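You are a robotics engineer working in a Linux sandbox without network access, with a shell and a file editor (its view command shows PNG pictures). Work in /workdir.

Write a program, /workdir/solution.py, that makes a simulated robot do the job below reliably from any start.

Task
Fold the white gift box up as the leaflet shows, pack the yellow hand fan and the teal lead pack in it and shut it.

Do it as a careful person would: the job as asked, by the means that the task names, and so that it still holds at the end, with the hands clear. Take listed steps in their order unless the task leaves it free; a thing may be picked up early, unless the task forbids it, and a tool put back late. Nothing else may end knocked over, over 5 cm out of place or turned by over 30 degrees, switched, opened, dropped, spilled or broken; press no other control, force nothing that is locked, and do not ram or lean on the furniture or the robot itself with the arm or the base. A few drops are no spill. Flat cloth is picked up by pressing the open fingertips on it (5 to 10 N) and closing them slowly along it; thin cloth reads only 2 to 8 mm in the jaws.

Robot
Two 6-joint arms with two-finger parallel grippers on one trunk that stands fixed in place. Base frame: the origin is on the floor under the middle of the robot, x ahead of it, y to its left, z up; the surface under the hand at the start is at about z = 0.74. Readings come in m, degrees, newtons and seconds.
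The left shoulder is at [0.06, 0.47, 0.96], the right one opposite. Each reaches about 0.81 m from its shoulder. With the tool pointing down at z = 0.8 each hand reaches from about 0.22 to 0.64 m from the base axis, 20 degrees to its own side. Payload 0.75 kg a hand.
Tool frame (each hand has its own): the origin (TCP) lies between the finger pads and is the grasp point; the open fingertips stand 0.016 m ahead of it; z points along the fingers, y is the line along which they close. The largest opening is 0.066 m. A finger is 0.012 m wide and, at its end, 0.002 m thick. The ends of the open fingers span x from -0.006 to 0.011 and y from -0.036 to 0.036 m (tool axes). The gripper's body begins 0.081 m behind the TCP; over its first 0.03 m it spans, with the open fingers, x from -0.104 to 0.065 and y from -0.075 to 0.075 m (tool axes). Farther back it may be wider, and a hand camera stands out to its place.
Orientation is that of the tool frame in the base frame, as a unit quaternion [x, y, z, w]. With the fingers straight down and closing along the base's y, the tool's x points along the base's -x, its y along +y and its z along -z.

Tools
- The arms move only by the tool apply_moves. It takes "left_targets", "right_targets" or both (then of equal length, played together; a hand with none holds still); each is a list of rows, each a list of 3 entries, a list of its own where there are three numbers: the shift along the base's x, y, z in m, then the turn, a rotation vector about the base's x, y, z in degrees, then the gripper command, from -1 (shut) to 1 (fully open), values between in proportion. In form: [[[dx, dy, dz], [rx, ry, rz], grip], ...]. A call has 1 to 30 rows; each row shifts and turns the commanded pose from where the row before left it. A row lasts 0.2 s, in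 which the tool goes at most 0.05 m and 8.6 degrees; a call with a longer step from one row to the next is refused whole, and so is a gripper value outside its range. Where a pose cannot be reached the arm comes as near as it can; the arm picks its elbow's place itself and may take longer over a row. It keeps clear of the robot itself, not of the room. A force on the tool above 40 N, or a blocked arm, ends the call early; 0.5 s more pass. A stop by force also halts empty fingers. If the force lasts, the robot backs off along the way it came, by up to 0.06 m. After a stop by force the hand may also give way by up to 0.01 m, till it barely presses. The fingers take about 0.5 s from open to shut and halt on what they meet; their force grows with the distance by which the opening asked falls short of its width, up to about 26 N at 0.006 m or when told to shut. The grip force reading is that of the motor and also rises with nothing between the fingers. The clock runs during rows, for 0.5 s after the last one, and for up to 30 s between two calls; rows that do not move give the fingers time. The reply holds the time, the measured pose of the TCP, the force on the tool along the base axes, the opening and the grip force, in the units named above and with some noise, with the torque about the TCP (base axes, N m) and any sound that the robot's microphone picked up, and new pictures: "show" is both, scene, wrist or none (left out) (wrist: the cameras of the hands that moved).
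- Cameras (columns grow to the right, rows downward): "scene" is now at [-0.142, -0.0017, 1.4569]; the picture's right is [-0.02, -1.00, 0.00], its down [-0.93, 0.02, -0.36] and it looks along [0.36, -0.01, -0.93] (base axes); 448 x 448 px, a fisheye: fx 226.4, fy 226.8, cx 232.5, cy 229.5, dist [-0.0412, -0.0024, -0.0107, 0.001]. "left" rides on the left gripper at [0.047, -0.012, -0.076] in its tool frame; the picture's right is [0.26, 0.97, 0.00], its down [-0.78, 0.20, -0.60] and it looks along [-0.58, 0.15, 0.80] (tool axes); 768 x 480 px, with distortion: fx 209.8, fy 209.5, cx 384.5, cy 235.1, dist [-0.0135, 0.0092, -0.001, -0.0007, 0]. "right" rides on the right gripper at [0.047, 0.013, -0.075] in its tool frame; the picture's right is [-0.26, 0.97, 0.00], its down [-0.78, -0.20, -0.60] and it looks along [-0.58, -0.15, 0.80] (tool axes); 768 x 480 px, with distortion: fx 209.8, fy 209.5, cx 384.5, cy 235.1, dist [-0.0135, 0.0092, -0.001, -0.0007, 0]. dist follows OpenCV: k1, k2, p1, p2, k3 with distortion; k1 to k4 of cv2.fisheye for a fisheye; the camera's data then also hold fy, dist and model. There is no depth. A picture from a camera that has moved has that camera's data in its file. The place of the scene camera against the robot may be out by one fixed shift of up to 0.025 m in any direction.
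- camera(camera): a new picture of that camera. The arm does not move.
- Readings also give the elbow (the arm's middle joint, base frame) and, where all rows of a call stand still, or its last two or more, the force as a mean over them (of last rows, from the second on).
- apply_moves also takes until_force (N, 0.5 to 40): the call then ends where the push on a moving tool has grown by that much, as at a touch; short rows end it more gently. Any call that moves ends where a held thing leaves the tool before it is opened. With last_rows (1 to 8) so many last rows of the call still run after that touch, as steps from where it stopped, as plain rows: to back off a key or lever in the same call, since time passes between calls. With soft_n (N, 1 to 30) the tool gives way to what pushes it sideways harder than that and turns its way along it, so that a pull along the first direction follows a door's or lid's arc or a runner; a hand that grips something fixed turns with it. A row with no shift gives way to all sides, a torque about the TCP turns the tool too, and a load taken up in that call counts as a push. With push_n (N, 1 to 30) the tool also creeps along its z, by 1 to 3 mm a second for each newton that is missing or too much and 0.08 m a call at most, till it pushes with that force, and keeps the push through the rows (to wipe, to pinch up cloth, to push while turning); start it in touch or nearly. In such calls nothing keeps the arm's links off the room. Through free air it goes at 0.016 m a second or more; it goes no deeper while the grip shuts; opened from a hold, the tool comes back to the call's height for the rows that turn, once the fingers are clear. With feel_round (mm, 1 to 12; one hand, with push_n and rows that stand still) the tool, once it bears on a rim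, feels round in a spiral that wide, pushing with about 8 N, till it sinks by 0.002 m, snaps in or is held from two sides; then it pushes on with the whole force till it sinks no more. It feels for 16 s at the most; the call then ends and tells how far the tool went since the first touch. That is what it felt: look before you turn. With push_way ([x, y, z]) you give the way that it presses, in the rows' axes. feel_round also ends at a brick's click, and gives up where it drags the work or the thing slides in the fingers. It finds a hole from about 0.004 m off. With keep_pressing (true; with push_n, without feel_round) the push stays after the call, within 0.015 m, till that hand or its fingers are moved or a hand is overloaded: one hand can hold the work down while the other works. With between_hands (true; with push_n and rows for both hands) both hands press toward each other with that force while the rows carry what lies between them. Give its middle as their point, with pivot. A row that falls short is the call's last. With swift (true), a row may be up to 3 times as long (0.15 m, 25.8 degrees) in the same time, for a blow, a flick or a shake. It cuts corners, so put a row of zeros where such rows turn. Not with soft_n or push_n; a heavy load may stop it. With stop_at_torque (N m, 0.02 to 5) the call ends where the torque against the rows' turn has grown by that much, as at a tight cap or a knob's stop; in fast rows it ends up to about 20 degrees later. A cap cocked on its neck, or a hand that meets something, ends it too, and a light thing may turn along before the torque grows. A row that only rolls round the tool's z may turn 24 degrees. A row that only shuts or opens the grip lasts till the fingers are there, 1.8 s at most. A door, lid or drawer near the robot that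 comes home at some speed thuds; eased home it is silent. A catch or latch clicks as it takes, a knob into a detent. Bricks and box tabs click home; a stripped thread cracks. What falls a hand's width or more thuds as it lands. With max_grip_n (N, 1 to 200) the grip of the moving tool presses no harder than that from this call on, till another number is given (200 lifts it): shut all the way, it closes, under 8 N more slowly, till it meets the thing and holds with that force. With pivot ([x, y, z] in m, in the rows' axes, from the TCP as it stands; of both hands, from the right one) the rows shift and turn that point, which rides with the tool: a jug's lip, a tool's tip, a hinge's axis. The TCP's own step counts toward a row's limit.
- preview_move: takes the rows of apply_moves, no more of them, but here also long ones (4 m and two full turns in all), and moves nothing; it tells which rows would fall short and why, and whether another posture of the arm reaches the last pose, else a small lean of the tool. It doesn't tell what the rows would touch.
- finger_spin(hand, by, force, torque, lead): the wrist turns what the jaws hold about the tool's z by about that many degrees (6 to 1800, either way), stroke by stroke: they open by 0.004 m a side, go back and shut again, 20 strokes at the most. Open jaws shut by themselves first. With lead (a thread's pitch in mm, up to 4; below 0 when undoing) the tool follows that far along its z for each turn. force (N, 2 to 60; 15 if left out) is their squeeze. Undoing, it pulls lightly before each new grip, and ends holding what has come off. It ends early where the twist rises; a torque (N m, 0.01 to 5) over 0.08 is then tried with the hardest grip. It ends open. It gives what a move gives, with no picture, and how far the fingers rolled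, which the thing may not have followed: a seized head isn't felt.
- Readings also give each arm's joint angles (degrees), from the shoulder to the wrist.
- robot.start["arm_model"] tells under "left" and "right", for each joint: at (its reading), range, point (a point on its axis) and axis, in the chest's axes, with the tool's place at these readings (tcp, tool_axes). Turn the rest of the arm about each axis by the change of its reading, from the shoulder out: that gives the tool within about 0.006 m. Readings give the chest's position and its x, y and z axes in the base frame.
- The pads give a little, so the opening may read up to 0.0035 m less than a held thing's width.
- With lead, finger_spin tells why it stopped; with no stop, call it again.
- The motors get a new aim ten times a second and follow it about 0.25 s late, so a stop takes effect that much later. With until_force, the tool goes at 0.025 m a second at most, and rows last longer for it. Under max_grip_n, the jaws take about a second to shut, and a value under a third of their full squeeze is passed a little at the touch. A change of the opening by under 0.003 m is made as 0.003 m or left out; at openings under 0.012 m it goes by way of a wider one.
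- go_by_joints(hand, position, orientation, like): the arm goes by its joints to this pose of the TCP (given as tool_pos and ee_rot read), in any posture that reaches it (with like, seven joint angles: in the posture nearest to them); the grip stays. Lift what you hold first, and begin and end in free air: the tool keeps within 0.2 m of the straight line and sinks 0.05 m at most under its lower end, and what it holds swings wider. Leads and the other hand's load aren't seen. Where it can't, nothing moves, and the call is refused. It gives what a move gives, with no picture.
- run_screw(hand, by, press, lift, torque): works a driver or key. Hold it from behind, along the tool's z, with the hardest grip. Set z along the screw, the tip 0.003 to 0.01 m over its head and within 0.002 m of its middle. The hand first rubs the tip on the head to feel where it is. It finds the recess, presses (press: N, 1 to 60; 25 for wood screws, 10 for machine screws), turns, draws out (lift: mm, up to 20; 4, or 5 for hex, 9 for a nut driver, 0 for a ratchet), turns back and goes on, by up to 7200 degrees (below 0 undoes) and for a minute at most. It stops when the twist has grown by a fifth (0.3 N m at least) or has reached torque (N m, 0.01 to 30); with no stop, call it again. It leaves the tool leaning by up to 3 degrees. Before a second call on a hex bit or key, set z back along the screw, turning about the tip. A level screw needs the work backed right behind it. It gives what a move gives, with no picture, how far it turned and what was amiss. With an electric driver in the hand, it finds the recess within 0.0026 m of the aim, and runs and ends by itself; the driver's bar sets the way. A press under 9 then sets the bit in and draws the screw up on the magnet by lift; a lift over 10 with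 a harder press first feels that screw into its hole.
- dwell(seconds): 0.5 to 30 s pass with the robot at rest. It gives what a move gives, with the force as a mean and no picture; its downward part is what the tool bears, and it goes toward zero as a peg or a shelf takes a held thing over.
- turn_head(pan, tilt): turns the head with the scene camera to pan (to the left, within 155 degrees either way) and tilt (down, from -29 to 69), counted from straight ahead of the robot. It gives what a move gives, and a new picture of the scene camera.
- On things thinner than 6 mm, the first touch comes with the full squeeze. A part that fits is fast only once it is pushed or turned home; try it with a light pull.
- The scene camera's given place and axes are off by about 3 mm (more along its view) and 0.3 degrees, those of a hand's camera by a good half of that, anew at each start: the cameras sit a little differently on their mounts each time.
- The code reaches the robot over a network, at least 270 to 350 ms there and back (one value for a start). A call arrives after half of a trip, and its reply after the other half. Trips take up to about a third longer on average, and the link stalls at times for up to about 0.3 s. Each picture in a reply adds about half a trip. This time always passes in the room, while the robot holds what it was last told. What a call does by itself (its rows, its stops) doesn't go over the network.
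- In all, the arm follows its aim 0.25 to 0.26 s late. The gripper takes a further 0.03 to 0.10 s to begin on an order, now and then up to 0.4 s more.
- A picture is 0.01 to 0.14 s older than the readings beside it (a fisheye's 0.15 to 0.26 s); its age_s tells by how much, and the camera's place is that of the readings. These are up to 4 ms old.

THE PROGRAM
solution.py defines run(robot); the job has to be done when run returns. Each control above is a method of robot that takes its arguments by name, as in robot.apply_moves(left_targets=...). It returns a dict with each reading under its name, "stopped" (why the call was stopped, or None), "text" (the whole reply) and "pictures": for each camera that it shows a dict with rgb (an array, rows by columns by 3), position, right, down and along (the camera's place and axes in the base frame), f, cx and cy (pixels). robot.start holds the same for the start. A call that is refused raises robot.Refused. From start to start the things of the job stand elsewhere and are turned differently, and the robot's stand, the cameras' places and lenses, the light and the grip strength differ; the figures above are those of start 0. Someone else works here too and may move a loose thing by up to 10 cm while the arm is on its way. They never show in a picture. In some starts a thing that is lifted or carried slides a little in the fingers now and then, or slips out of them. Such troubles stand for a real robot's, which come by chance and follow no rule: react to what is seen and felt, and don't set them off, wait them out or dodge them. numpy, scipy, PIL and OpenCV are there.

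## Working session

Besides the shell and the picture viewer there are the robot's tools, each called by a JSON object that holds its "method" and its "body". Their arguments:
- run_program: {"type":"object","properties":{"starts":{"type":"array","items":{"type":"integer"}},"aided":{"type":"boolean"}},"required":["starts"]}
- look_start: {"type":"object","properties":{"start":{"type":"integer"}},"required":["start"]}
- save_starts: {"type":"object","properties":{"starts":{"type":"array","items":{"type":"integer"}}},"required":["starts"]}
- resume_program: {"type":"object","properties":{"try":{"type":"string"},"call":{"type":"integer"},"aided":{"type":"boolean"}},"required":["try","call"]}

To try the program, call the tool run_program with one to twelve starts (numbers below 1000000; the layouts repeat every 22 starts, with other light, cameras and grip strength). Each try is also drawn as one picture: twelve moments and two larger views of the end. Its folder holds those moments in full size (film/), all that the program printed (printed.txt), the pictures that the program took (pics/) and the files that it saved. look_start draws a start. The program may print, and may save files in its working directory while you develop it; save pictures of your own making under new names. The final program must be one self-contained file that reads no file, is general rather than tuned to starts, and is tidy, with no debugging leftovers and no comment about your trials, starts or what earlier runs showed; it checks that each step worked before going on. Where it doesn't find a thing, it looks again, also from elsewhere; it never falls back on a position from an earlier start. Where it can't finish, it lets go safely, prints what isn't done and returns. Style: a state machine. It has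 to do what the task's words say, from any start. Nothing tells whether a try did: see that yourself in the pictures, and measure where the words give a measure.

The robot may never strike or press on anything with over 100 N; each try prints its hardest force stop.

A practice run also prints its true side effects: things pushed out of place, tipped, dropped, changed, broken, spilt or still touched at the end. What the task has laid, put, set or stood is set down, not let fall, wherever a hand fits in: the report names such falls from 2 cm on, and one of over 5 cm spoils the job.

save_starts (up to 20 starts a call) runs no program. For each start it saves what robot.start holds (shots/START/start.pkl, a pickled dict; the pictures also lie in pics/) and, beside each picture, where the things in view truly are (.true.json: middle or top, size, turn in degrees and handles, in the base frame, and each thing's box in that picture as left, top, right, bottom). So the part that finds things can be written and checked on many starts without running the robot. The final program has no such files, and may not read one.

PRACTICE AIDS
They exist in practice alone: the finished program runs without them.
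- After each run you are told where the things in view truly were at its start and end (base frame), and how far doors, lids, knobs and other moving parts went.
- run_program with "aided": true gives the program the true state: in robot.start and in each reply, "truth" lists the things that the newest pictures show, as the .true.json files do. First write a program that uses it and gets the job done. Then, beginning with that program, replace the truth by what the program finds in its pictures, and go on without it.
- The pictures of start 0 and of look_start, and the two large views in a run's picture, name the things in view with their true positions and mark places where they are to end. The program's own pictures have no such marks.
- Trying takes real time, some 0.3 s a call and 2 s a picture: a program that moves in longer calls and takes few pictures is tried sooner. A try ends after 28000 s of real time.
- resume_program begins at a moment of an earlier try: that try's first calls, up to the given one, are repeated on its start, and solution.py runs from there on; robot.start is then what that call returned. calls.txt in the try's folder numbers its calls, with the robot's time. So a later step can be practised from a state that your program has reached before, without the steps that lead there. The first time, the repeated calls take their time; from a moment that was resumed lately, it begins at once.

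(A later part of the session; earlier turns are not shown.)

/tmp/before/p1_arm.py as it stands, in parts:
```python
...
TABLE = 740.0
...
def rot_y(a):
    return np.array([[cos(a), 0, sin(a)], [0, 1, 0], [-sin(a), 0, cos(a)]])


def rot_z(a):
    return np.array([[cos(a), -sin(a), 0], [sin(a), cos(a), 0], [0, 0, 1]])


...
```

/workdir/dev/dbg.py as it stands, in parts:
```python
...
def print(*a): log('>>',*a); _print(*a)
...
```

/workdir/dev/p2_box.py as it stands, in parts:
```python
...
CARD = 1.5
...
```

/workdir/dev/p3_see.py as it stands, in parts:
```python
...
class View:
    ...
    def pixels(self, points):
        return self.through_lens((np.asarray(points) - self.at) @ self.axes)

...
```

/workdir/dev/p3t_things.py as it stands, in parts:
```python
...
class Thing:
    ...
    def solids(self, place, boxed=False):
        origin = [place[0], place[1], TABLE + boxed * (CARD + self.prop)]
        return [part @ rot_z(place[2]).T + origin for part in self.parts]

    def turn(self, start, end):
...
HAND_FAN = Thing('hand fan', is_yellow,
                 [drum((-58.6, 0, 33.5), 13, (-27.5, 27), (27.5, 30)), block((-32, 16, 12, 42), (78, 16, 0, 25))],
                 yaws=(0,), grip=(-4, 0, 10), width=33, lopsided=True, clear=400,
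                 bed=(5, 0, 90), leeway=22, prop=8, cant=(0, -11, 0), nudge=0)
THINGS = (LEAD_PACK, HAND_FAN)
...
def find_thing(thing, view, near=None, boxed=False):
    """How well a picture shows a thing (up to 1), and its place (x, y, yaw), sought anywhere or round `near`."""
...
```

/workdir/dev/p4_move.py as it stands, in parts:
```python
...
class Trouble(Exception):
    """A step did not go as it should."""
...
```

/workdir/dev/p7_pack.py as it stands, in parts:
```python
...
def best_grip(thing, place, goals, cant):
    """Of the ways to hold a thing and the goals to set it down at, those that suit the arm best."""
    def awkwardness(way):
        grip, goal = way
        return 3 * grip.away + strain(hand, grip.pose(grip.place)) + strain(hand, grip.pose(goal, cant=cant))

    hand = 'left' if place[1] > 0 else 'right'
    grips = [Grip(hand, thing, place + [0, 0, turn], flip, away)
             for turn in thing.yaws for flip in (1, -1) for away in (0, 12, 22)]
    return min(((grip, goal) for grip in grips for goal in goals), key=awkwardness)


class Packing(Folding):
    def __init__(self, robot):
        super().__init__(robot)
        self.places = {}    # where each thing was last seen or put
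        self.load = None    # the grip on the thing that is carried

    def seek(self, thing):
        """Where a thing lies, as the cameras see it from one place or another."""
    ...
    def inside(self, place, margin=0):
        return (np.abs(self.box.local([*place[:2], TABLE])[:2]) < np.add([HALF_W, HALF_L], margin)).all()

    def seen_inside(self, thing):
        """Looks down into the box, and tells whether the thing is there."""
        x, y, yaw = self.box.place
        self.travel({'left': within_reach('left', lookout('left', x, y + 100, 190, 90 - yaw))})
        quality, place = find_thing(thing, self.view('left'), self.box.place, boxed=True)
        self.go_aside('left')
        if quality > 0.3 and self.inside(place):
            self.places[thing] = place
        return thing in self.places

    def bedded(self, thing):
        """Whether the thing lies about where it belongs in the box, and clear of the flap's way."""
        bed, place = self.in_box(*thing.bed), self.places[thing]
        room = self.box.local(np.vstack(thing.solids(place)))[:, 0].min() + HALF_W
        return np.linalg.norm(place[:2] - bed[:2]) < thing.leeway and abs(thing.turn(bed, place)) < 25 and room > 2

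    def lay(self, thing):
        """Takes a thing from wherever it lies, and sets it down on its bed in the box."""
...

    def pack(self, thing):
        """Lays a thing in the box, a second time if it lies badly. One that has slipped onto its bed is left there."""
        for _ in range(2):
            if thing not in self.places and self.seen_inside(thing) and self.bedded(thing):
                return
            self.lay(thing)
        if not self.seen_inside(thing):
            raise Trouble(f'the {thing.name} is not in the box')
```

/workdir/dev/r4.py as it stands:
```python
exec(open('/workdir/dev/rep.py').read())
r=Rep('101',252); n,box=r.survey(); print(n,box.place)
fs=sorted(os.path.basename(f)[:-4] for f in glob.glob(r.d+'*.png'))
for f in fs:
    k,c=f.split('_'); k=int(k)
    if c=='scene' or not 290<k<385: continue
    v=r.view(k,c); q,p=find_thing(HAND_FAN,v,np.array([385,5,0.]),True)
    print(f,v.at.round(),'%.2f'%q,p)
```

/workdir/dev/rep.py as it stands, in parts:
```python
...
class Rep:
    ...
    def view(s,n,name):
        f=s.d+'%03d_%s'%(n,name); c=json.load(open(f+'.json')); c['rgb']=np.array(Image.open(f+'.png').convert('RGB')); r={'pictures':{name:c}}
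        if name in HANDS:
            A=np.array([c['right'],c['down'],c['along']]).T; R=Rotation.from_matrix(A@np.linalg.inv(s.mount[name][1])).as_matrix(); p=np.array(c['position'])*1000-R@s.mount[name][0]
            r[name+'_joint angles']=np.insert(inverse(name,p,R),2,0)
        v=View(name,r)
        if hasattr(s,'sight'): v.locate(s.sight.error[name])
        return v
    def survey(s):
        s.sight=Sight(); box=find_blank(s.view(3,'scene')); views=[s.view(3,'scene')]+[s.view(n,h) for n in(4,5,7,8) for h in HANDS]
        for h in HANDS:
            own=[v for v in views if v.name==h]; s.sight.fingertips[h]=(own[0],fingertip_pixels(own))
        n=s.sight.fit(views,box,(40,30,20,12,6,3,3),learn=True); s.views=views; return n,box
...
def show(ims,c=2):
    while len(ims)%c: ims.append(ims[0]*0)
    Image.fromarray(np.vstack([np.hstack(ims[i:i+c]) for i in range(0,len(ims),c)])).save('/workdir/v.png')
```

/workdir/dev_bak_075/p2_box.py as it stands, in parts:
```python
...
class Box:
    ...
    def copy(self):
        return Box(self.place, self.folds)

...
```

```bash
cd /workdir; cat dev/p9_run.py; cat dev/dbg.py; cat mr mk; cat dev/dall; ls runs | tail -30
```

```text
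# ---------------------------------------------------------------- the state machine

class Job(Shutting):

    def back_off(self):
        """Puts back what is carried, lets go of the box, and draws both hands back along their fingers."""
        self.recover(HANDS)
        grip, self.load = self.load, None
        if grip and self.gap(grip.hand) > 5:
            self.travel({grip.hand: grip.pose(grip.place, 0, LOW)})
            self.put_down(grip, grip.place)
        paths = {}
        for hand in HANDS:
            pose = self.pose(hand).but(gap=min(self.gap(hand) + 16, OPEN))
            paths[hand] = [pose, within_reach(hand, pose.but(-60 * pose.axes[:, 2] * (pose.tip[2] < TABLE + 250)))]
        self.move({hand: path[0] for hand, path in paths.items()}, rest=2, sliding=True, max_grip_n=200)
        self.move(paths, step=15, sliding=True)
        if self.box:
            self.go_aside(*HANDS)

    def take_stock(self):
        """Backs off, and finds out how the box stands now."""
        self.back_off()
        if self.box:
            changing = [name for name in FOLDS if abs(self.plan.folds[name] - self.box.folds[name]) > 15]
            self.inspect(CAMERAS, changing, trust=0)

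    def has_strayed(self):
        return (np.abs(self.box.place - WORK) > ([50, 65, 15] if self.latched else [30, 35, 10])).any()

    def regroup(self):
        """After trouble: takes stock, and tries once to fetch the box back if it has strayed while its lid is open."""
        self.take_stock()
        if 'back' not in self.creased or self.box.folds['lid'] > -60 or not self.has_strayed():
            return
        hand = min(filter(self.wing_stands, HANDS), key=self.way_to_wing, default=None)
        if hand:
            try:
                self.take_wing(hand)
                self.carry(hand, WORK)
                self.confirm()
            except Trouble:
                self.take_stock()


def step(action, *arguments):
    return lambda job: action(job, *arguments)


# state: (action, next state, state after trouble if not the same).
# An action raises Trouble where a check fails, and may name the next state itself.
STATES = {
    'find the box': (Job.survey, 'clear the table', None),
    'clear the table': (Job.clear_table, 'centre the flat box', None),
    'centre the flat box': (Job.centre_blank, 'fold the back wall', None),
    'fold the back wall': (Job.fold_back_wall, 'fold the front wall', None),
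    'fold the front wall': (Job.fold_front_wall, 'turn in the back ears', None),
    'turn in the back ears': (step(Job.turn_in_ears, 'back'), 'turn in the front ears', None),
    'turn in the front ears': (step(Job.turn_in_ears, 'front'), 'fold the left side', None),
    'fold the left side': (step(Job.fold_side, 'left'), 'fold the right side', None),
    'fold the right side': (step(Job.fold_side, 'right'), 'pack the lead pack', None),
    'pack the lead pack': (step(Job.pack, LEAD_PACK), 'pack the hand fan', None),
    'pack the hand fan': (step(Job.pack, HAND_FAN), 'fold the wings in', None),
    'fold the wings in': (Job.fold_wings, 'swing the lid over', 'return to the lid'),
    'swing the lid over': (Job.swing_lid, 'tuck the flap in', 'return to the lid'),
    'tuck the flap in': (Job.tuck_flap, 'press the lid shut', 'return to the lid'),
    'press the lid shut': (Job.press_lid, None, 'return to the lid'),
    'return to the lid': (Job.return_to_lid, 'fold the wings in', None),
}
TRIES = 4


def still_to_do(state):
    return [state] + still_to_do(STATES[state][1]) if state else []


def run(robot):
    job, state, troubles, upset = Job(robot), 'find the box', Counter(), False
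    while state and troubles[state] < TRIES:
        action, following, fallback = STATES[state]
        try:
            if upset:
                job.regroup()
            upset = False
            state = action(job) or following
        except Trouble as trouble:
            print(f'Trouble in "{state}": {trouble}.')
            troubles[state] += 1
            upset = True
            if troubles[state] < TRIES:
                state = fallback or state
    if state is None:
        print('Done: the box is folded, packed and shut.')
        return
    try:
        job.back_off()
    except Trouble as trouble:
        print(f'The hands could not be taken clear: {trouble}.')
    print('Not done: ' + ', '.join(still_to_do(state)) + '.')

import pickle,time,traceback,sys,base64
np.set_printoptions(precision=1,suppress=True,linewidth=200)
def short(n): return n if ' ' not in n else ''.join(w[0] for w in n.split())
TN={'back wall':'back','front wall':'front','lid':'lid','tuck flap':'flap'}
for _h in HANDS:
    for a,b in(('front ear','front ear'),('back ear','back ear'),('lid wing','wing'),('outer wall','outer'),('wall top','top'),('inner wall','inner')): TN[_h+' '+a]=_h+' '+b
def caller():
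    f=sys._getframe(2); n=[]
    while f and len(n)<2:
        if f.f_code.co_name[0]not in'_<' and f.f_code.co_name not in('move','call','view','body','run','run_path','act','go_aside','inspect','roof_angles','lies_still','pinches'): n.append(f.f_code.co_name[:10])
        f=f.f_back
    return '<'.join(n)
OUT=[]; M=[]
def log(*a): OUT.append(' '.join(map(str,a)))
Plain=Job; _ft=find_thing; _print=print
def find_thing(t,v,*a,**k):
    q,p=_ft(t,v,*a,**k); m=M[0]; tr=[x for k,x in m.tt.items() if t.name.split()[-1] in k]
    log('  . seen',t.name,v.name,'%.2f'%q,p,'err %s'%(p[:2]-m.gauge[:2]-np.array(tr[0]['centre'][:2])*1000) if tr and p is not None else ''); return q,p
def print(*a): log('>>',*a); _print(*a)
class Job(Plain):
    KEEP=('aim','lean','trim','clicks','latched','near','far','creased','tf','tb','tt','gauge')
    def __init__(s,robot):
        s.n0=0; s.log=[]; s.tag=''; s.tf={}; s.tb=None; s.last={}; s.tt={}; s.gauge=np.zeros(3); M[:]=[s]; s.hook=None
        Plain.__init__(s,robot); s.t0=time.time(); s.truth(robot.start)
        if 'STATE' in globals(): s.restore(*STATE[min(STATE,key=lambda t:abs(t-robot.start['time_s']))])
        body(s)
    @property
    def n(s): return s.n0+len(s.log)
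    def truth(s,r):
        for t in r.get('truth') or []:
            n=t['name'].replace('white gift box','').strip(); s.tt[n]=t
            if 'now' in t: s.tf[TN.get(n,n)]=t['now']
            if n=='': s.tb=(round(t['centre'][0]*1000),round(t['centre'][1]*1000),t['yaw']+90,t.get('tilt'))
    def changes(s):
        now={short(k):round(v) for k,v in s.tf.items()}; now['box']=s.tb
        for n,t in s.tt.items():
            if 'fan' in n or 'pack' in n: now[n.split()[-1]]=tuple(round(c*1000) for c in t['centre'])+(round(t['yaw']),round(t.get('tilt') or 0))
        d={k:v for k,v in now.items() if (s.last.get(k) is None or np.abs(np.array(v[:5],float)-s.last[k]).max()>1.5 if k in('box','fan','pack') else abs(v-s.last.get(k,0))>1)}; s.last.update(d)
        return ' '.join('%s=%s'%kv for kv in sorted(d.items())).replace(', ',',')
    def call(s,control,**a):
        s.tag=caller()
        if s.hook: s.hook(s,control,a)
        r=Plain.call(s,control,**a); s.truth(r)
        s.log.append(dict(tag=s.tag,control=control,r=r,goal={h:vars(g) for h,g in s.goal.items()},error=dict(s.sight.error),tf=dict(s.tf),tb=s.tb,tt=dict(s.tt),n=s.n+1,gauge=s.gauge,state=pickle.dumps(s.state())))
        snd=[l for l in r['text'].split('\n') if 'sound' in l or 'click' in l or 'hear' in l or 'reach' in l]
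        if snd or r['stopped']: log('  !!',s.n,r['stopped'],snd)
        return r
    def move(s,paths,**k):
        Plain.move(s,paths,**k); c=s.changes() if s.tb else ''; t=''
        for h in paths:
            if s.box is None: break
            p=s.pose(h); e=(p.tip-s.goal[h].tip)@s.mirror(h)
            if 'travel' not in s.tag or np.abs(e).max()>6: t+=' %s e%s'%(h[0],e.round().astype(int))+(' w%.1f'%p.gap if s.goal[h].gap<10 and p.gap>.3 else '')
        if t or c: log('#%d'%s.n,s.tag+t,'|',c)
    def pinches(s,h):
        ok=Plain.pinches(s,h)
        if not ok: log('  . MISSED',caller())
        return ok
    def has_swung(s,grip,first):
        now=s.silhouette(grip); iou=(first&now).sum()/max((first|now).sum(),1)
        log('  . iou',grip.thing.name,s.n,'%.2f'%iou,first.sum(),now.sum(),'flip %.0f'%grip.axes[1,1],'away',grip.away); return iou<0.5 and grip.thing is HAND_FAN
    def roof_angles(s):
        r=Plain.roof_angles(s); log('  . roof %.0f %.0f'%r); return r
    def tell(s,what):
        b=s.box
        if s.log: s.log[-1]['state']=pickle.dumps(s.state())
        log('  '+what,s.n,'t%.0f'%s.reply['time_s'],b.place.round(),'err %s'%(b.place-s.gauge-s.tb[:3]) if s.tb else '',' '.join('%s=%.0f'%(short(f),a)+('/%.0f'%s.tf[f] if f in s.tf else '') for f,a in b.folds.items() if abs(a)>5 and f not in s.latched))
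    def fit(s,views,box,*a,**k):
        n=Plain.fit(s,views,box,*a,**k); s.fits=getattr(s,'fits',[])[-2:]+[(n,box,views)]; return n
    def look(s,*a,**k): Plain.look(s,*a,**k); s.tell('look(%d)'%s.fits[-1][0])
    def inspect(s,cameras,*a,**k):
        s.fits=[]; Plain.inspect(s,cameras,*a,**k); O=Outlines(s.fits[0][2])
        s.tell('insp(%s)'%' '.join('%d+%d%s'%(n,O.score(b),'*'*(b is s.box)) for n,b,_ in s.fits))
    def state(s):
        d={k:getattr(s,k) for k in s.KEEP}
        d.update(goal={h:vars(g) for h,g in s.goal.items()},error=s.sight.error,box=s.box and vars(s.box),plan=s.plan and vars(s.plan),same=s.box is s.plan,places={t.name:p for t,p in s.places.items()}); return d
    def restore(s,blob,n):
        d=pickle.loads(base64.b64decode(blob)); s.n0=n
        s.goal={h:Pose(**g) for h,g in d['goal'].items()}; s.sight.error=d['error']; s.box=Box(**d['box']); s.plan=s.box if d.get('same',1) else Box(**d['plan'])
        vars(s).update({k:d[k] for k in s.KEEP if k in d}); s.places={t:d['places'][t.name] for t in THINGS if d['places'].get(t.name) is not None}; s.changes()
        if 'latched' not in d: s.latched={f for f,a in s.box.folds.items() if a==90 and f not in('lid','flap') and 'wing' not in f}
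    def done(s):
        if s.log: s.log[-1]['state']=pickle.dumps(s.state())
        pickle.dump(s.log,open('log.pkl','wb')); open('dbg.txt','w').write('\n'.join(OUT)+'\n'); _print('n%d'%s.n,'real %.0f'%(time.time()-s.t0),s.tb,'lid=%.0f'%s.tf.get('lid',0))
_fit=Sight.fit
def fit_logged(s,*a,**k):
    n=_fit(s,*a,**k)
    if k.get('learn'):
        m=M[0]; m.gauge=a[1].place-m.tb[:3] if m.tb else m.gauge; log('  survey',n,a[1].place,'gauge',m.gauge)
    return n
Sight.fit=fit_logged
def wrap_state(name,action):
    def act(job):
        job.now=name; log('==',name,job.n,'t%.0f'%job.reply['time_s'])
        if job.log: job.log[-1]['state']=pickle.dumps(job.state())
        return action(job)
    return act
for _k,(_a,*_r) in list(STATES.items()): STATES[_k]=(wrap_state(_k,_a),*_r)
def begin(state,until=None):
    STATES['find the box']=(lambda job:state,None,None)
    if until: STATES[until]=(STATES[until][0],None,STATES[until][2])
_run=run
def run(robot):
    try: _run(robot)
    except Exception: print(traceback.format_exc().strip().split('\n')[-1][:200],[f.name+':%d'%f.lineno for f in traceback.extract_tb(sys.exc_info()[2])][1:])
    finally: M[0].done()
#!/bin/bash
# mr BODY [RUN CALL] : build with the debug harness, optionally from a saved moment
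cd /workdir/dev; ST=""
if [ -n "$2" ]; then python3 state.py $2 $3; ST=st.py; fi
../mk p[1-9]*_*.py $ST dbg.py $1.py
#!/bin/bash
cd /workdir/dev; python3 - "$@" <<'P'
import sys
open('../solution.py','w').write('\n\n\n'.join(open(f).read().strip('\n') for f in sys.argv[1:])+'\n')
P
python3 -m py_compile ../solution.py
#!/bin/bash
# dall LAYOUTS STEPS : dry runs, two at a time
cd /workdir; echo $1 | tr ',' '\n' | xargs -P2 -I{} sh -c "OMP_NUM_THREADS=1 timeout 120 python3 dev/dry.py {} '$2' > /tmp/dry_{}.txt 2>&1"; for i in $(echo $1 | tr ',' ' '); do grep -v '^time' /tmp/dry_$i.txt | cut -c1-220; done
098_start226
098_start227
098_start228
098_start229
098_start230
099_start222
100_start222
100_start231
100_start232
100_start233
100_start234
100_start235
100_start236
100_start237
100_start238
100_start239
100_start240
100_start241
101_start242
101_start243
101_start244
101_start245
101_start246
101_start247
101_start248
101_start249
101_start250
101_start251
101_start252
101_start253
```

```bash
cd /workdir; python3 dev/r4.py 2>&1 | tail -40; cat runs/101_start252/printed.txt; ls runs/101_start252
```

```text
1734 [322.3   1.8 -30.2]
295_left [ 350.  203. 1030.] 0.00 None
296_right [ 352. -197. 1030.] 0.00 None
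299_right [ 362. -365.  891.] 0.00 None
301_right [ 363. -365.  875.] 0.00 None
303_right [ 362. -365.  829.] 0.00 None
304_left [ 349.  204. 1031.] 0.00 None
320_left [ 348.  205. 1027.] 0.00 None
321_right [ 350. -197. 1032.] 0.00 None
323_left [ 370.  151. 1020.] 0.00 None
327_left [363. 443. 895.] 0.00 None
329_left [362. 443. 876.] 0.00 None
331_left [359. 443. 833.] 0.00 None
332_right [ 349. -199. 1034.] 0.00 None
336_left [369. 305. 953.] 0.05 [387.2 211.7 103. ]
347_left [ 349.  202. 1028.] 0.48 [392.4 -17.4  91.4]
348_right [ 351. -199. 1027.] 0.79 [392.    5.2  90.4]
350_left [ 369.  150. 1020.] 0.82 [390.  -13.5  90.2]
353_right [378. -47. 909.] 0.87 [388.4  -5.   89.6]
356_right [401.  48. 888.] 0.77 [389.6  11.3  92.9]
360_left [374.  65. 893.] 0.85 [388.3 -11.8  90.6]
364_right [379. -42. 916.] 0.85 [389.1  -4.5  89.8]
367_right [401.  49. 890.] 0.76 [389.9  12.6  92.9]
371_left [373.  69. 892.] 0.84 [388.2 -11.8  90.4]
377_right [376. -45. 908.] 0.86 [388.2  -4.7  89.1]
379_right [401.  48. 893.] 0.85 [389.7  11.2  93.1]
Trouble in "pack the hand fan": the hand fan could not be picked up.
Trouble in "pack the hand fan": the hand fan could not be picked up.
Trouble in "pack the hand fan": the hand fan could not be picked up.
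Trouble in "pack the hand fan": the hand fan could not be picked up.
Not done: pack the hand fan, fold the wings in, swing the lid over, tuck the flap in, press the lid shut.
calls.txt
film
film.png
pics
printed.txt
solution.py
```

```bash
cd /workdir; grep -h "seen " runs/100_*/dbg.txt | head -120
```

```text
  . seen lead pack scene 0.79 [ 445.5 -285.9   24.6] err [0.8 2.4]
  . seen lead pack left 0.03 [245.8 676.7  -0.8] err [-198.9  965. ]
  . seen lead pack right 0.31 [ 447.8 -288.9   24.7] err [ 3.1 -0.6]
  . seen lead pack right 0.80 [ 441.9 -289.3   24.4] err [-2.8 -1.1]
  . seen lead pack right 0.79 [ 441.7 -289.4  204.1] err [-3.  -1.2]
  . seen hand fan scene 0.81 [450.9 443.5 345.9] err [-1.8  0.8]
  . seen hand fan left 0.88 [451.8 445.5 -15.6] err [-0.9  2.8]
  . seen hand fan right 0.00 None 
  . seen lead pack right 0.81 [ 416.3 -376.5  180.5] err [-4.4 -1.3]
  . seen lead pack right 0.77 [ 416.5 -376.3  179.9] err [-4.2 -1. ]
  . seen lead pack left 0.77 [399.1  51.2 178.4] err [-0.6 -0.5]
  . seen hand fan left 0.81 [451.7 444.5 -15.6] err [-1.   1.8]
  . seen hand fan left 0.71 [452.7 444.3 -15.8] err [-0.   1.5]
  . seen hand fan left 0.82 [398.5  -4.8  88.3] err [-1.2  3.5]
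  . seen lead pack scene 0.68 [ 490.1 -212.4   33. ] err [1.5 1.3]
  . seen lead pack left 0.03 [344.3 671.  179.4] err [-144.3  884.7]
  . seen lead pack right 0.02 [ 261.5 -597.1   -0. ] err [-227.1 -383.4]
  . seen lead pack right 0.79 [ 486.6 -212.1   33. ] err [-2.   1.6]
  . seen lead pack right 0.81 [ 486.3 -212.1   33.2] err [-2.3  1.6]
  . seen hand fan scene 0.75 [441.7 368.2 112. ] err [ 6.1 -6.1]
  . seen hand fan left 0.79 [439.5 366.6 113.6] err [ 3.9 -7.7]
  . seen hand fan right 0.00 None 
  . seen hand fan left 1.28 [437.4 370.2 111.8] err [ 1.8 -4.1]
  . seen hand fan left 1.30 [436.9 371.2 112. ] err [ 1.4 -3.1]
  . seen lead pack right 0.79 [ 420.2 -374.1    0.5] err [-2.4  1.6]
  . seen lead pack right 0.79 [ 420.2 -374.     0.7] err [-2.4  1.7]
  . seen lead pack left 0.62 [398.5  41.8   4.5] err [-0.1 -3.6]
  . seen hand fan left 1.43 [418.3 456.6 179.9] err [-0.2 -1.8]
  . seen hand fan left 1.27 [415.3 455.9 180.2] err [-3.3 -2.5]
  . seen hand fan left 0.81 [401.  -12.2  94. ] err [-1.6  2.5]
  . seen lead pack scene 0.84 [ 585.7 -183.4   62.3] err [7.6 5.7]
  . seen lead pack left 0.03 [298.1 681.9 180.2] err [-279.9  871. ]
  . seen lead pack right 0.02 [ 292.5 -593.2    0.6] err [-285.5 -404.1]
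  . seen lead pack right 0.84 [ 583.1 -183.5   61.1] err [5.1 5.5]
  . seen lead pack right 0.83 [ 582.5 -184.2   61.7] err [4.5 4.9]
  . seen hand fan scene 0.86 [435.4 387.5  16. ] err [-9.7 -1.4]
  . seen hand fan left 0.92 [437.6 390.4  15. ] err [-7.5  1.5]
  . seen hand fan right 0.00 None 
  . seen hand fan left 0.86 [437.8 389.4  13.8] err [-7.3  0.5]
  . seen hand fan left 0.69 [438.8 389.5  13.4] err [-6.2  0.6]
  . seen lead pack right 0.82 [ 419.6 -376.5   -0.2] err [7.5 1.6]
  . seen lead pack right 0.83 [ 419.5 -376.4  179.9] err [7.4 1.7]
  . seen lead pack left 0.64 [416.3  49.1 179. ] err [-1.7 -3.9]
  . seen hand fan left 0.86 [417.2 456.1   0.3] err [-7.8  1.2]
  . seen hand fan left 0.84 [417.4 455.7   0. ] err [-7.6  0.8]
  . seen hand fan left 0.82 [414.2 -18.5  82.4] err [ -2.8 -11.4]
  . seen lead pack scene 0.74 [ 477.6 -334.4   79.8] err [ 0.3 -1.8]
  . seen lead pack left 0.03 [286.  625.9 178.8] err [-191.3  958.5]
  . seen lead pack right 0.79 [ 472.4 -336.3   76. ] err [-4.9 -3.7]
  . seen lead pack right 0.77 [ 470.8 -331.1   76.6] err [-6.5  1.5]
  . seen lead pack right 0.77 [ 470.8 -331.2   76.5] err [-6.5  1.4]
  . seen hand fan scene 0.85 [503.5 241.5 348.4] err [-0.8 -1.9]
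  . seen hand fan left 0.04 [499.6 237.3 167.5] err [-4.7 -6.1]
  . seen hand fan right 0.00 None 
  . seen hand fan left 0.85 [506.1 238.6 -12.6] err [ 1.8 -4.9]
  . seen hand fan left 0.70 [506.7 237.9 347.3] err [ 2.4 -5.5]
  . seen lead pack right 0.79 [ 417.1 -373.5    1.4] err [-2.2 -0.9]
  . seen lead pack right 0.79 [ 417.3 -373.4    1.2] err [-2.  -0.8]
  . seen lead pack left 0.69 [401.   62.7 183.2] err [ 2.7 -4.7]
  . seen hand fan left 0.81 [418.3 456.5   0. ] err [ 6.  -2.9]
  . seen hand fan left 0.73 [418.  455.8  -0.5] err [ 5.7 -3.6]
  . seen hand fan left 0.81 [404.8  14.   92.8] err [0.5 1.6]
  . seen lead pack scene 0.83 [ 378.5 -387.4  -11.4] err [2.6 1.4]
  . seen lead pack left 0.02 [238.3 628.5 180.2] err [-137.6 1017.3]
  . seen lead pack right 0.72 [ 375.5 -389.1  168.9] err [-0.4 -0.2]
  . seen hand fan scene 0.71 [258.1 368.2 147.8] err [ 6.3 -2.9]
  . seen hand fan left 0.71 [256.5 369.  144.8] err [ 4.6 -2.1]
  . seen hand fan right 0.00 None 
  . seen hand fan left 0.65 [255.  369.9 145.8] err [ 3.2 -1.2]
  . seen hand fan left 1.21 [254.2 369.9 145.5] err [ 2.4 -1.3]
  . seen hand fan left 0.85 [256.4 368.4 146.3] err [ 4.6 -2.8]
  . seen hand fan left 0.83 [255.8 369.3 146.3] err [ 4.  -1.8]
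  . seen lead pack right 0.78 [ 375.6 -388.9  -11.2] err [-0.2 -0. ]
  . seen lead pack right 0.78 [ 375.8 -388.8  169. ] err [-0.1  0. ]
  . seen lead pack left 0.64 [401.1  45.  182.5] err [-1.7 -4.2]
  . seen hand fan left 1.02 [422.2 454.  180.7] err [ 3.3 -0.2]
  . seen hand fan left 1.41 [422.4 453.8 180.6] err [ 3.5 -0.3]
  . seen hand fan left 0.82 [405.1  -6.5  91. ] err [-1.7  3.4]
  . seen lead pack scene 0.81 [ 426.9 -483.7  147.3] err [-0.   0.5]
  . seen lead pack left 0.00 None 
  . seen lead pack right 0.76 [ 424.4 -484.1  -33.6] err [-2.5  0.1]
  . seen hand fan scene 0.76 [520.1 305.5 282.4] err [2.2 1.7]
  . seen hand fan left 0.63 [517.2 308.9 280. ] err [-0.7  5.1]
  . seen hand fan right 0.00 None 
  . seen hand fan left 0.78 [516.9 306.9 279.7] err [-1.   3.1]
  . seen hand fan left 0.77 [517.  306.6 280.1] err [-0.9  2.8]
  . seen lead pack right 0.85 [ 425.2 -484.7  145.9] err [-1.7 -0.5]
  . seen lead pack right 0.83 [ 425.3 -484.5  145.9] err [-1.6 -0.3]
  . seen lead pack left 0.59 [398.8  52.1 182.5] err [ 1.9 -3.7]
  . seen hand fan left 0.67 [412.1 454.7  -0.1] err [-4.8  0.9]
  . seen hand fan left 0.84 [413.3 455.    0.5] err [-3.6  1.2]
  . seen hand fan left 0.78 [413.3 454.8   0.6] err [-3.6  1. ]
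  . seen hand fan left 0.82 [396.6   2.7  90.4] err [0.7 2. ]
  . seen lead pack scene 0.86 [ 406.  -325.4  167. ] err [ 3.6 -0.4]
  . seen lead pack left 0.03 [290.7 634.9 179.8] err [-111.7  959.9]
  . seen lead pack right 0.69 [ 403.3 -324.   166.3] err [0.8 1. ]
  . seen lead pack right 0.80 [ 403.3 -325.1  166. ] err [ 0.9 -0.1]
  . seen lead pack right 0.81 [ 403.2 -325.1  -14.2] err [ 0.8 -0.1]
  . seen hand fan scene 0.79 [374.2 346.9 302.7] err [-3.2  1.9]
  . seen hand fan left 0.89 [371.1 351.5 302.2] err [-6.3  6.5]
  . seen hand fan right 0.00 None 
  . seen hand fan left 0.78 [371.5 348.6 301.2] err [-6.   3.6]
  . seen hand fan left 0.87 [371.5 348.2 301.3] err [-5.9  3.2]
  . seen lead pack right 0.81 [ 419.8 -377.3  179.8] err [ 2.4 -0.3]
  . seen lead pack right 0.81 [ 419.7 -377.   180.3] err [ 2.3 -0. ]
  . seen lead pack left 0.75 [400.6  50.3 179. ] err [ 0.2 -1.7]
  . seen hand fan left 0.38 [374.5 483.7  -5.6] err [-4.9  2.7]
  . seen hand fan left 0.77 [354.1 502.7  -7.6] err [-7.3  2.7]
  . seen hand fan left 0.68 [352.8 503.2  -7.6] err [-8.6  3.2]
  . seen hand fan left 0.87 [353.  503.   -7.5] err [-8.4  3. ]
  . seen hand fan left 0.81 [393.3  -3.   84.8] err [0.9 4. ]
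  . seen lead pack scene 0.65 [ 491.1 -228.7   67.2] err [-1.2  1.7]
  . seen lead pack left 0.04 [213.7 631.9 179.4] err [-278.6  862.3]
  . seen lead pack right 0.02 [ 338.7 -645.9    0.6] err [-153.6 -415.5]
  . seen lead pack right 0.80 [ 489.7 -230.3   68.3] err [-2.6  0.2]
  . seen lead pack right 0.81 [ 489.5 -230.2   68.3] err [-2.8  0.3]
  . seen hand fan scene 0.75 [513.2 345.2 318.2] err [-3.1  3.7]
  . seen hand fan left 0.85 [511.5 343.4 315.7] err [-4.8  1.9]
  . seen hand fan right 0.00 None 
  . seen hand fan left 0.78 [512.2 343.  315.1] err [-4.1  1.4]
```

```bash
cd /workdir; cat > dev/r5.py <<'E'
exec(open('/workdir/dev/rep.py').read())
r=Rep('101',252); n,box=r.survey()
ims=[]
for k,c in ((350,'left'),(353,'right'),(356,'right'),(360,'left')):
    v=r.view(k,c); q,p=find_thing(HAND_FAN,v,np.array([385,5,0.]),True)
    im=np.asarray(v.lens['rgb']).copy(); im=(255*(im/255)**.7).astype(np.uint8)
    for s in HAND_FAN.solids(p,True):
        h=cv2.convexHull(v.pixels(s).astype(np.int32)); cv2.polylines(im,[h],True,(255,0,0),1)
    cx,cy=v.pixels(np.array([[p[0],p[1],TABLE+20]]))[0].astype(int); x0=int(np.clip(cx-200,0,368)); y0=int(np.clip(cy-150,0,180))
    ims.append(im[y0:y0+300,x0:x0+400])
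show(ims)
E
python3 dev/r5.py; for f in runs/100_*/dbg.txt; do grep -o "fan=([^)]*)" $f | tail -1; done; grep -h "seen hand fan left" runs/09[1-9]_*/dbg.txt runs/100_*/dbg.txt | awk '{print}' | python3 -c "
import sys,re,numpy as np
E=[]
for l in sys.stdin:
    m=re.findall(r'\[([^\]]*)\]',l)
    if len(m)==2:
        p=np.array(m[0].split(),float); e=np.array(m[1].split(),float)
        if abs(p[1])<100: E.append([*p,*e])
E=np.array(E); np.set_printoptions(precision=1,suppress=True); print(len(E)); print(E[:,3:].mean(0),E[:,3:].std(0)); print(np.sort(E[:,4])); print(np.sort(E[:,1]))"
```

```text
fan=(376,-3,786,90,11)
fan=(397,-10,786,83,11)
fan=(378,-15,786,84,11)
fan=(395,-7,786,90,11)
fan=(385,-3,786,90,11)
fan=(369,-11,786,90,11)
fan=(386,-14,786,87,11)
fan=(377,-9,786,89,11)
fan=(381,-5,786,90,11)
fan=(395,-8,786,88,11)
fan=(392,-5,786,88,11)
fan=(381,-2,786,85,11)
89
[1.8 3.2] [12.4  9.5]
[-30.5 -30.2 -11.4 -11.1 -10.   -0.6  -0.3   0.5   0.7   0.7   0.7   0.8
   0.9   0.9   1.    1.    1.    1.3   1.3   1.3   1.4   1.4   1.5   1.5
   1.6   1.6   1.6   1.7   1.8   1.8   1.9   2.    2.    2.    2.2   2.2
   2.3   2.3   2.4   2.5   2.6   2.7   2.7   2.7   2.7   2.7   2.9   3.
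   3.    3.    3.1   3.2   3.2   3.2   3.2   3.3   3.3   3.4   3.4   3.5
   3.5   3.6   3.6   3.7   3.8   3.8   3.9   3.9   4.    4.    4.    4.1
   4.5   4.6   4.6   4.7   5.3   5.4   5.5   5.6   5.9   7.2   7.8   8.6
  10.   14.3  37.3  37.3  53.3]
[-78.2 -77.9 -33.4 -27.9 -18.5 -16.8 -16.2 -14.3 -13.8 -12.2 -10.4 -10.4
 -10.3  -9.5  -9.2  -7.3  -6.7  -6.5  -6.5  -5.8  -4.8  -4.6  -4.1  -3.9
  -3.3  -3.   -3.   -2.4  -2.2  -2.1  -1.4  -0.8  -0.8  -0.4  -0.3   0.2
   1.    1.8   2.    2.2   2.7   2.9   3.6   3.9   4.6   5.    5.1   5.3
   5.6   6.1   6.7   6.8   8.8   8.9   9.2   9.3   9.4   9.5  10.1  10.3
  10.4  10.6  11.2  12.6  12.8  13.4  13.6  14.   14.3  14.8  15.4  15.9
  17.1  17.7  17.8  19.8  22.9  25.1  26.   27.3  29.8  31.2  31.7  32.5
  33.1  33.8  33.9  36.5  38.3]
```

View /workdir/v.png

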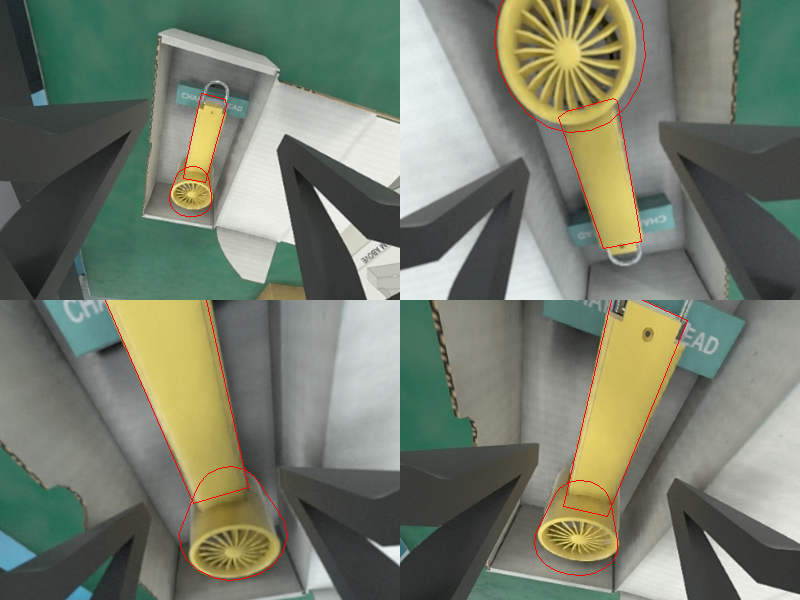

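```bash
cd /workdir; python3 - <<'E'
f='dev/p3t_things.py'; s=open(f).read()
old="""        origin = [place[0], place[1], TABLE + boxed * (CARD + self.prop)]
        return [part @ rot_z(place[2]).T + origin for part in self.parts]
"""
new="""        \"\"\"Its parts at a place on the table, or propped up in the box.\"\"\"
        origin = [place[0], place[1], TABLE + boxed * (CARD + self.prop)]
        axes = rot_z(place[2]) @ rot_y(boxed * self.cant[1])
        return [part @ axes.T + origin for part in self.parts]
"""
assert old in s; open(f,'w').write(s.replace(old,new))
E
grep -n "def rot_y" -A4 dev/p1_arm.py; python3 dev/r4.py 2>&1 | tail -11; python3 dev/r5.py
```

```text
52:def rot_y(a):
53-    return np.array([[cos(a), 0, sin(a)], [0, 1, 0], [-sin(a), 0, cos(a)]])
54-
55-
56-def rot_z(a):
347_left [ 349.  202. 1028.] 0.60 [391.7  -8.9  92.2]
348_right [ 351. -199. 1027.] 0.77 [390.6   5.3  91.4]
350_left [ 369.  150. 1020.] 0.89 [390.2  -8.4  91. ]
353_right [378. -47. 909.] 0.90 [389.2  -1.4  90.9]
356_right [401.  48. 888.] 1.34 [389.4  -3.   90.1]
360_left [374.  65. 893.] 0.92 [388.3 -10.3  91.2]
364_right [379. -42. 916.] 0.86 [389.   -1.3  90.6]
367_right [401.  49. 890.] 1.37 [389.7  -2.6  90.1]
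371_left [373.  69. 892.] 0.91 [388.3 -10.3  91.2]
377_right [376. -45. 908.] 0.89 [388.8  -1.7  91. ]
379_right [401.  48. 893.] 1.39 [389.9  -3.   90.2]
```

View /workdir/v.png

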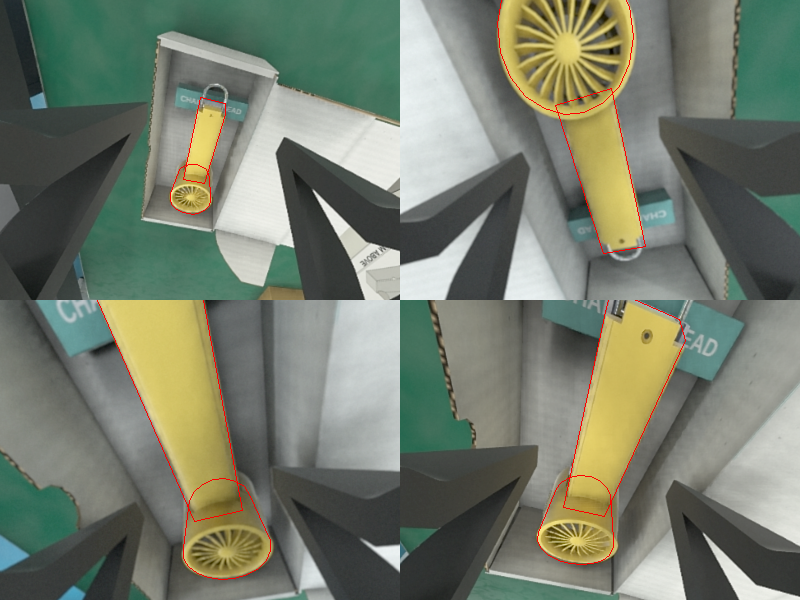

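```bash
cd /workdir; python3 - <<'E'
f='dev/p7_pack.py'; s=open(f).read()
def rep(old,new):
    global s
    assert s.count(old)==1,old
    s=s.replace(old,new)
rep("""    hand = 'left' if place[1] > 0 else 'right'
""","""    hand = 'left' if place[1] > -60 else 'right'    # the middle of the table belongs to the left hand
""")
rep("""        self.places = {}    # where each thing was last seen or put
        self.load = None    # the grip on the thing that is carried
""","""        self.places = {}            # where each thing was last seen or put
        self.load = None            # the grip on the thing that is carried
        self.relaid = Counter()     # how often each thing was found lying badly in the box
""")
rep('''        """Looks down into the box, and tells whether the thing is there."""
        x, y, yaw = self.box.place
''','''        """Looks down into the box, unless the thing is known to lie elsewhere, and tells whether it is there."""
        if thing in self.places and not self.inside(self.places[thing]):
            return False
        self.places.pop(thing, None)
        x, y, yaw = self.box.place
''')
i=s.index("    def pack(self, thing):")
s=s[:i]+'''    def pack(self, thing):
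        """Lays a thing in the box, and up to twice anew if it lies badly. One that has slipped onto its bed is left."""
        if not self.seen_inside(thing):
            self.lay(thing)
            if not self.seen_inside(thing):
                raise Trouble(f'the {thing.name} is not in the box')
        if not self.bedded(thing) and self.relaid[thing] < 2:
            self.relaid[thing] += 1
            self.lay(thing)
            self.pack(thing)
'''
open(f,'w').write(s)
f='dev/p3t_things.py'; s=open(f).read()
rep("bed=(5, 0, 90), leeway=22","bed=(5, 0, 90), leeway=30")
open(f,'w').write(s)
E
grep -n "Counter" dev/p1_arm.py; awk 'length>120' dev/p[1-9]*_*.py; sed -n 1,60p dev/dry.py; cat dev/b1.py
```

```text
3:from collections import Counter
"""dry.py x,y,yaw|all step,step [eyes] [moves] : kinematic dry run, reports reach and clearance, draws the end pose of moves"""
import sys,os
exec(open(os.path.dirname(os.path.abspath(__file__))+'/viewer.py').read().split("if __name__")[0])
for f in('p5_hands','p6_job','p7_pack','p8_lid','p9_run'): exec(open(f'{D}/{f}.py').read())
np.set_printoptions(precision=0,suppress=True,linewidth=200)
exec('def caller'+open(D+'/dbg.py').read().split('def caller')[1].split('OUT=')[0])
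LAY=[(365,-142,-29),(305,-15,-31),(312,18,4),(331,29,-7),(338,-105,30),(341,78,-24),(259,34,-14),(337,9,-9),(296,-35,-16),(299,-58,-15),(323,2,-30),(291,80,13),(318,58,-6),(332,-47,0),(254,22,5),(297,-46,2),(283,-63,-4),(281,18,-10),(287,-13,-6),(329,-56,24),(282,-70,-24),(286,-5,-23)]
TH=[((522,285,-55),(353,-448,29)),((439,250,139),(326,-320,-145)),((448,446,-15),(440,-285,-155)),((549,343,13),(421,-259,108)),((510,328,47),(312,-442,-11)),((553,484,107),(510,-275,-106)),((428,422,74),(420,-283,80)),((540,305,-92),(391,-346,-88)),((388,401,90),(542,-295,-152)),((451,248,-67),(295,-485,-116)),((339,397,154),(363,-354,-33)),((433,377,113),(486,-211,34)),((437,383,13),(570,-195,61)),((507,245,-12),(480,-331,77)),((250,371,147),(374,-389,-11)),((504,304,-79),(413,-484,146)),((380,341,-58),(405,-329,-14)),((514,338,-45),(490,-234,69)),((450,432,-149),(424,-341,107)),((431,339,126),(320,-406,152)),((406,406,-71),(278,-391,-70)),((312,425,110),(352,-410,-48))]
class Dry(Job):
    def __init__(s,place):
        s.box=s.plan=Box(place); s.clicks=0; s.ims=[]; s.t=0; s.n=0; s.eyes=''; s.only=None; s.shape=None; s.mute=False; s.places={}; s.latched=set(); s.creased=set(); s.load=None; s.flap_rest=0
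        s.near,s.far=sorted(HANDS,key=lambda h:np.linalg.norm(s.wing_grip(h,s.box).tip-shoulder(h)))
        s.goal={h:lookout(h,310,SIDE[h]*130+np.clip(place[1],-60,60),110,50,30) for h in HANDS}; s.q={h:s.goal[h].joints(h) for h in HANDS}
        s.reply={'text':'click','stopped':None}
    def pose(s,h): return s.goal[h]
    def settle(s,*a): pass
    def recover(s,*a): pass
    def view(s,c): return s
    def seek(s,t):
        for x,y,spin in((330,380,0),(380,160,0),(460,480,45),(330,300,90))[:int(os.environ.get('S',1))]: s.travel({h:lookout(h,x,y*k,230,spin) for h,k in SIDE.items()})
        return s.true[t]
    def silhouette(s,g): return np.ones((2,2),bool)
    def lies_still(s,*a): return True
    def bedded(s,*a): return True
    def seen_inside(s,t):
        try: Job.seen_inside(s,t)
        except AttributeError: s.go_aside('left')
        return True
    def lid_is_past(s,a): return True
    def verify(s,*a): s.box=s.plan
    def holds(s,*a): return True
    def pinches(s,*a): return True
    def roof_angles(s): return Job.roof_angles(s)[0],120
    def gap(s,h): return max(s.goal[h].gap,9)
    def call(s,*a,**k): pass
    def look(s,*a,**k):
        if k.get('folds',{}).get('flap') and os.environ.get('REST'):
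            s.box.folds['lid']=float(os.environ['REST'])-90; s.box.place=s.box.place+np.array(eval(os.environ.get('OFF','0,0,0')))
    def inspect(s,*a,**k): s.box=s.plan
    def move(s,paths,step=30,turn=7,rest=0,**k):
        tag=caller(); s.n+=1; s.clicks+=1; W={}; free='travel' in tag or 'let_go' in tag; s.shape=None if free else s.plan if 0 else None
        paths={h:p if isinstance(p,list) else [p] for h,p in paths.items()}
        B=box_solids(s.shape if s.shape and not free else s.box)
        for i in range(max(map(len,paths.values()))):
            legs={h:(s.goal[h],p[min(i,len(p)-1)]) for h,p in paths.items()}
            n=1+int(max(max(np.linalg.norm(b.tip-a.tip)/step,np.linalg.norm(to_vector(b.axes@a.axes.T))/turn) for a,b in legs.values())); s.t+=n*.2
            for j in range(1,n+1):
                for h,(a,b) in legs.items():
                    s.goal[h]=a.toward(b,j/n); q=s.goal[h].joints(h,s.q[h])
                    if q is None: W[h+' UNREACH']=s.goal[h].tip; continue
                    if (q<JOINT_MIN).any() or (q>JOINT_MAX).any() or np.abs(q-s.q[h]).max()>60: W[h+' LIMIT']=q.round()
                    if q[4]<15: W[h+' singular']=min(W.get(h+' singular',99),round(q[4]))
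                    if q[2]<30: W[h+' stretched']=round(q[2])
                    s.q[h]=q
                if (j==n or j%3==0) and not s.mute:
                    S={h:hand_solids(s.goal[h],h) for h in HANDS}
                    hits=[('L'+a,'R'+b,d) for a,b,d in near(S["left"],S["right"],int(os.environ.get("C",24)))]
                    for h in paths:
                        hits+=[(h[0]+a,b,d) for a,b,d in near(S[h],ROOM,22) if not(b=='table' and(a[0]=='f' or d>12))]
                        if free: hits+=[(h[0]+a,b,d) for a,b,d in near(S[h],B,3) if not(a[0]=='f' and b=='floor')]
def body(m): pass
```

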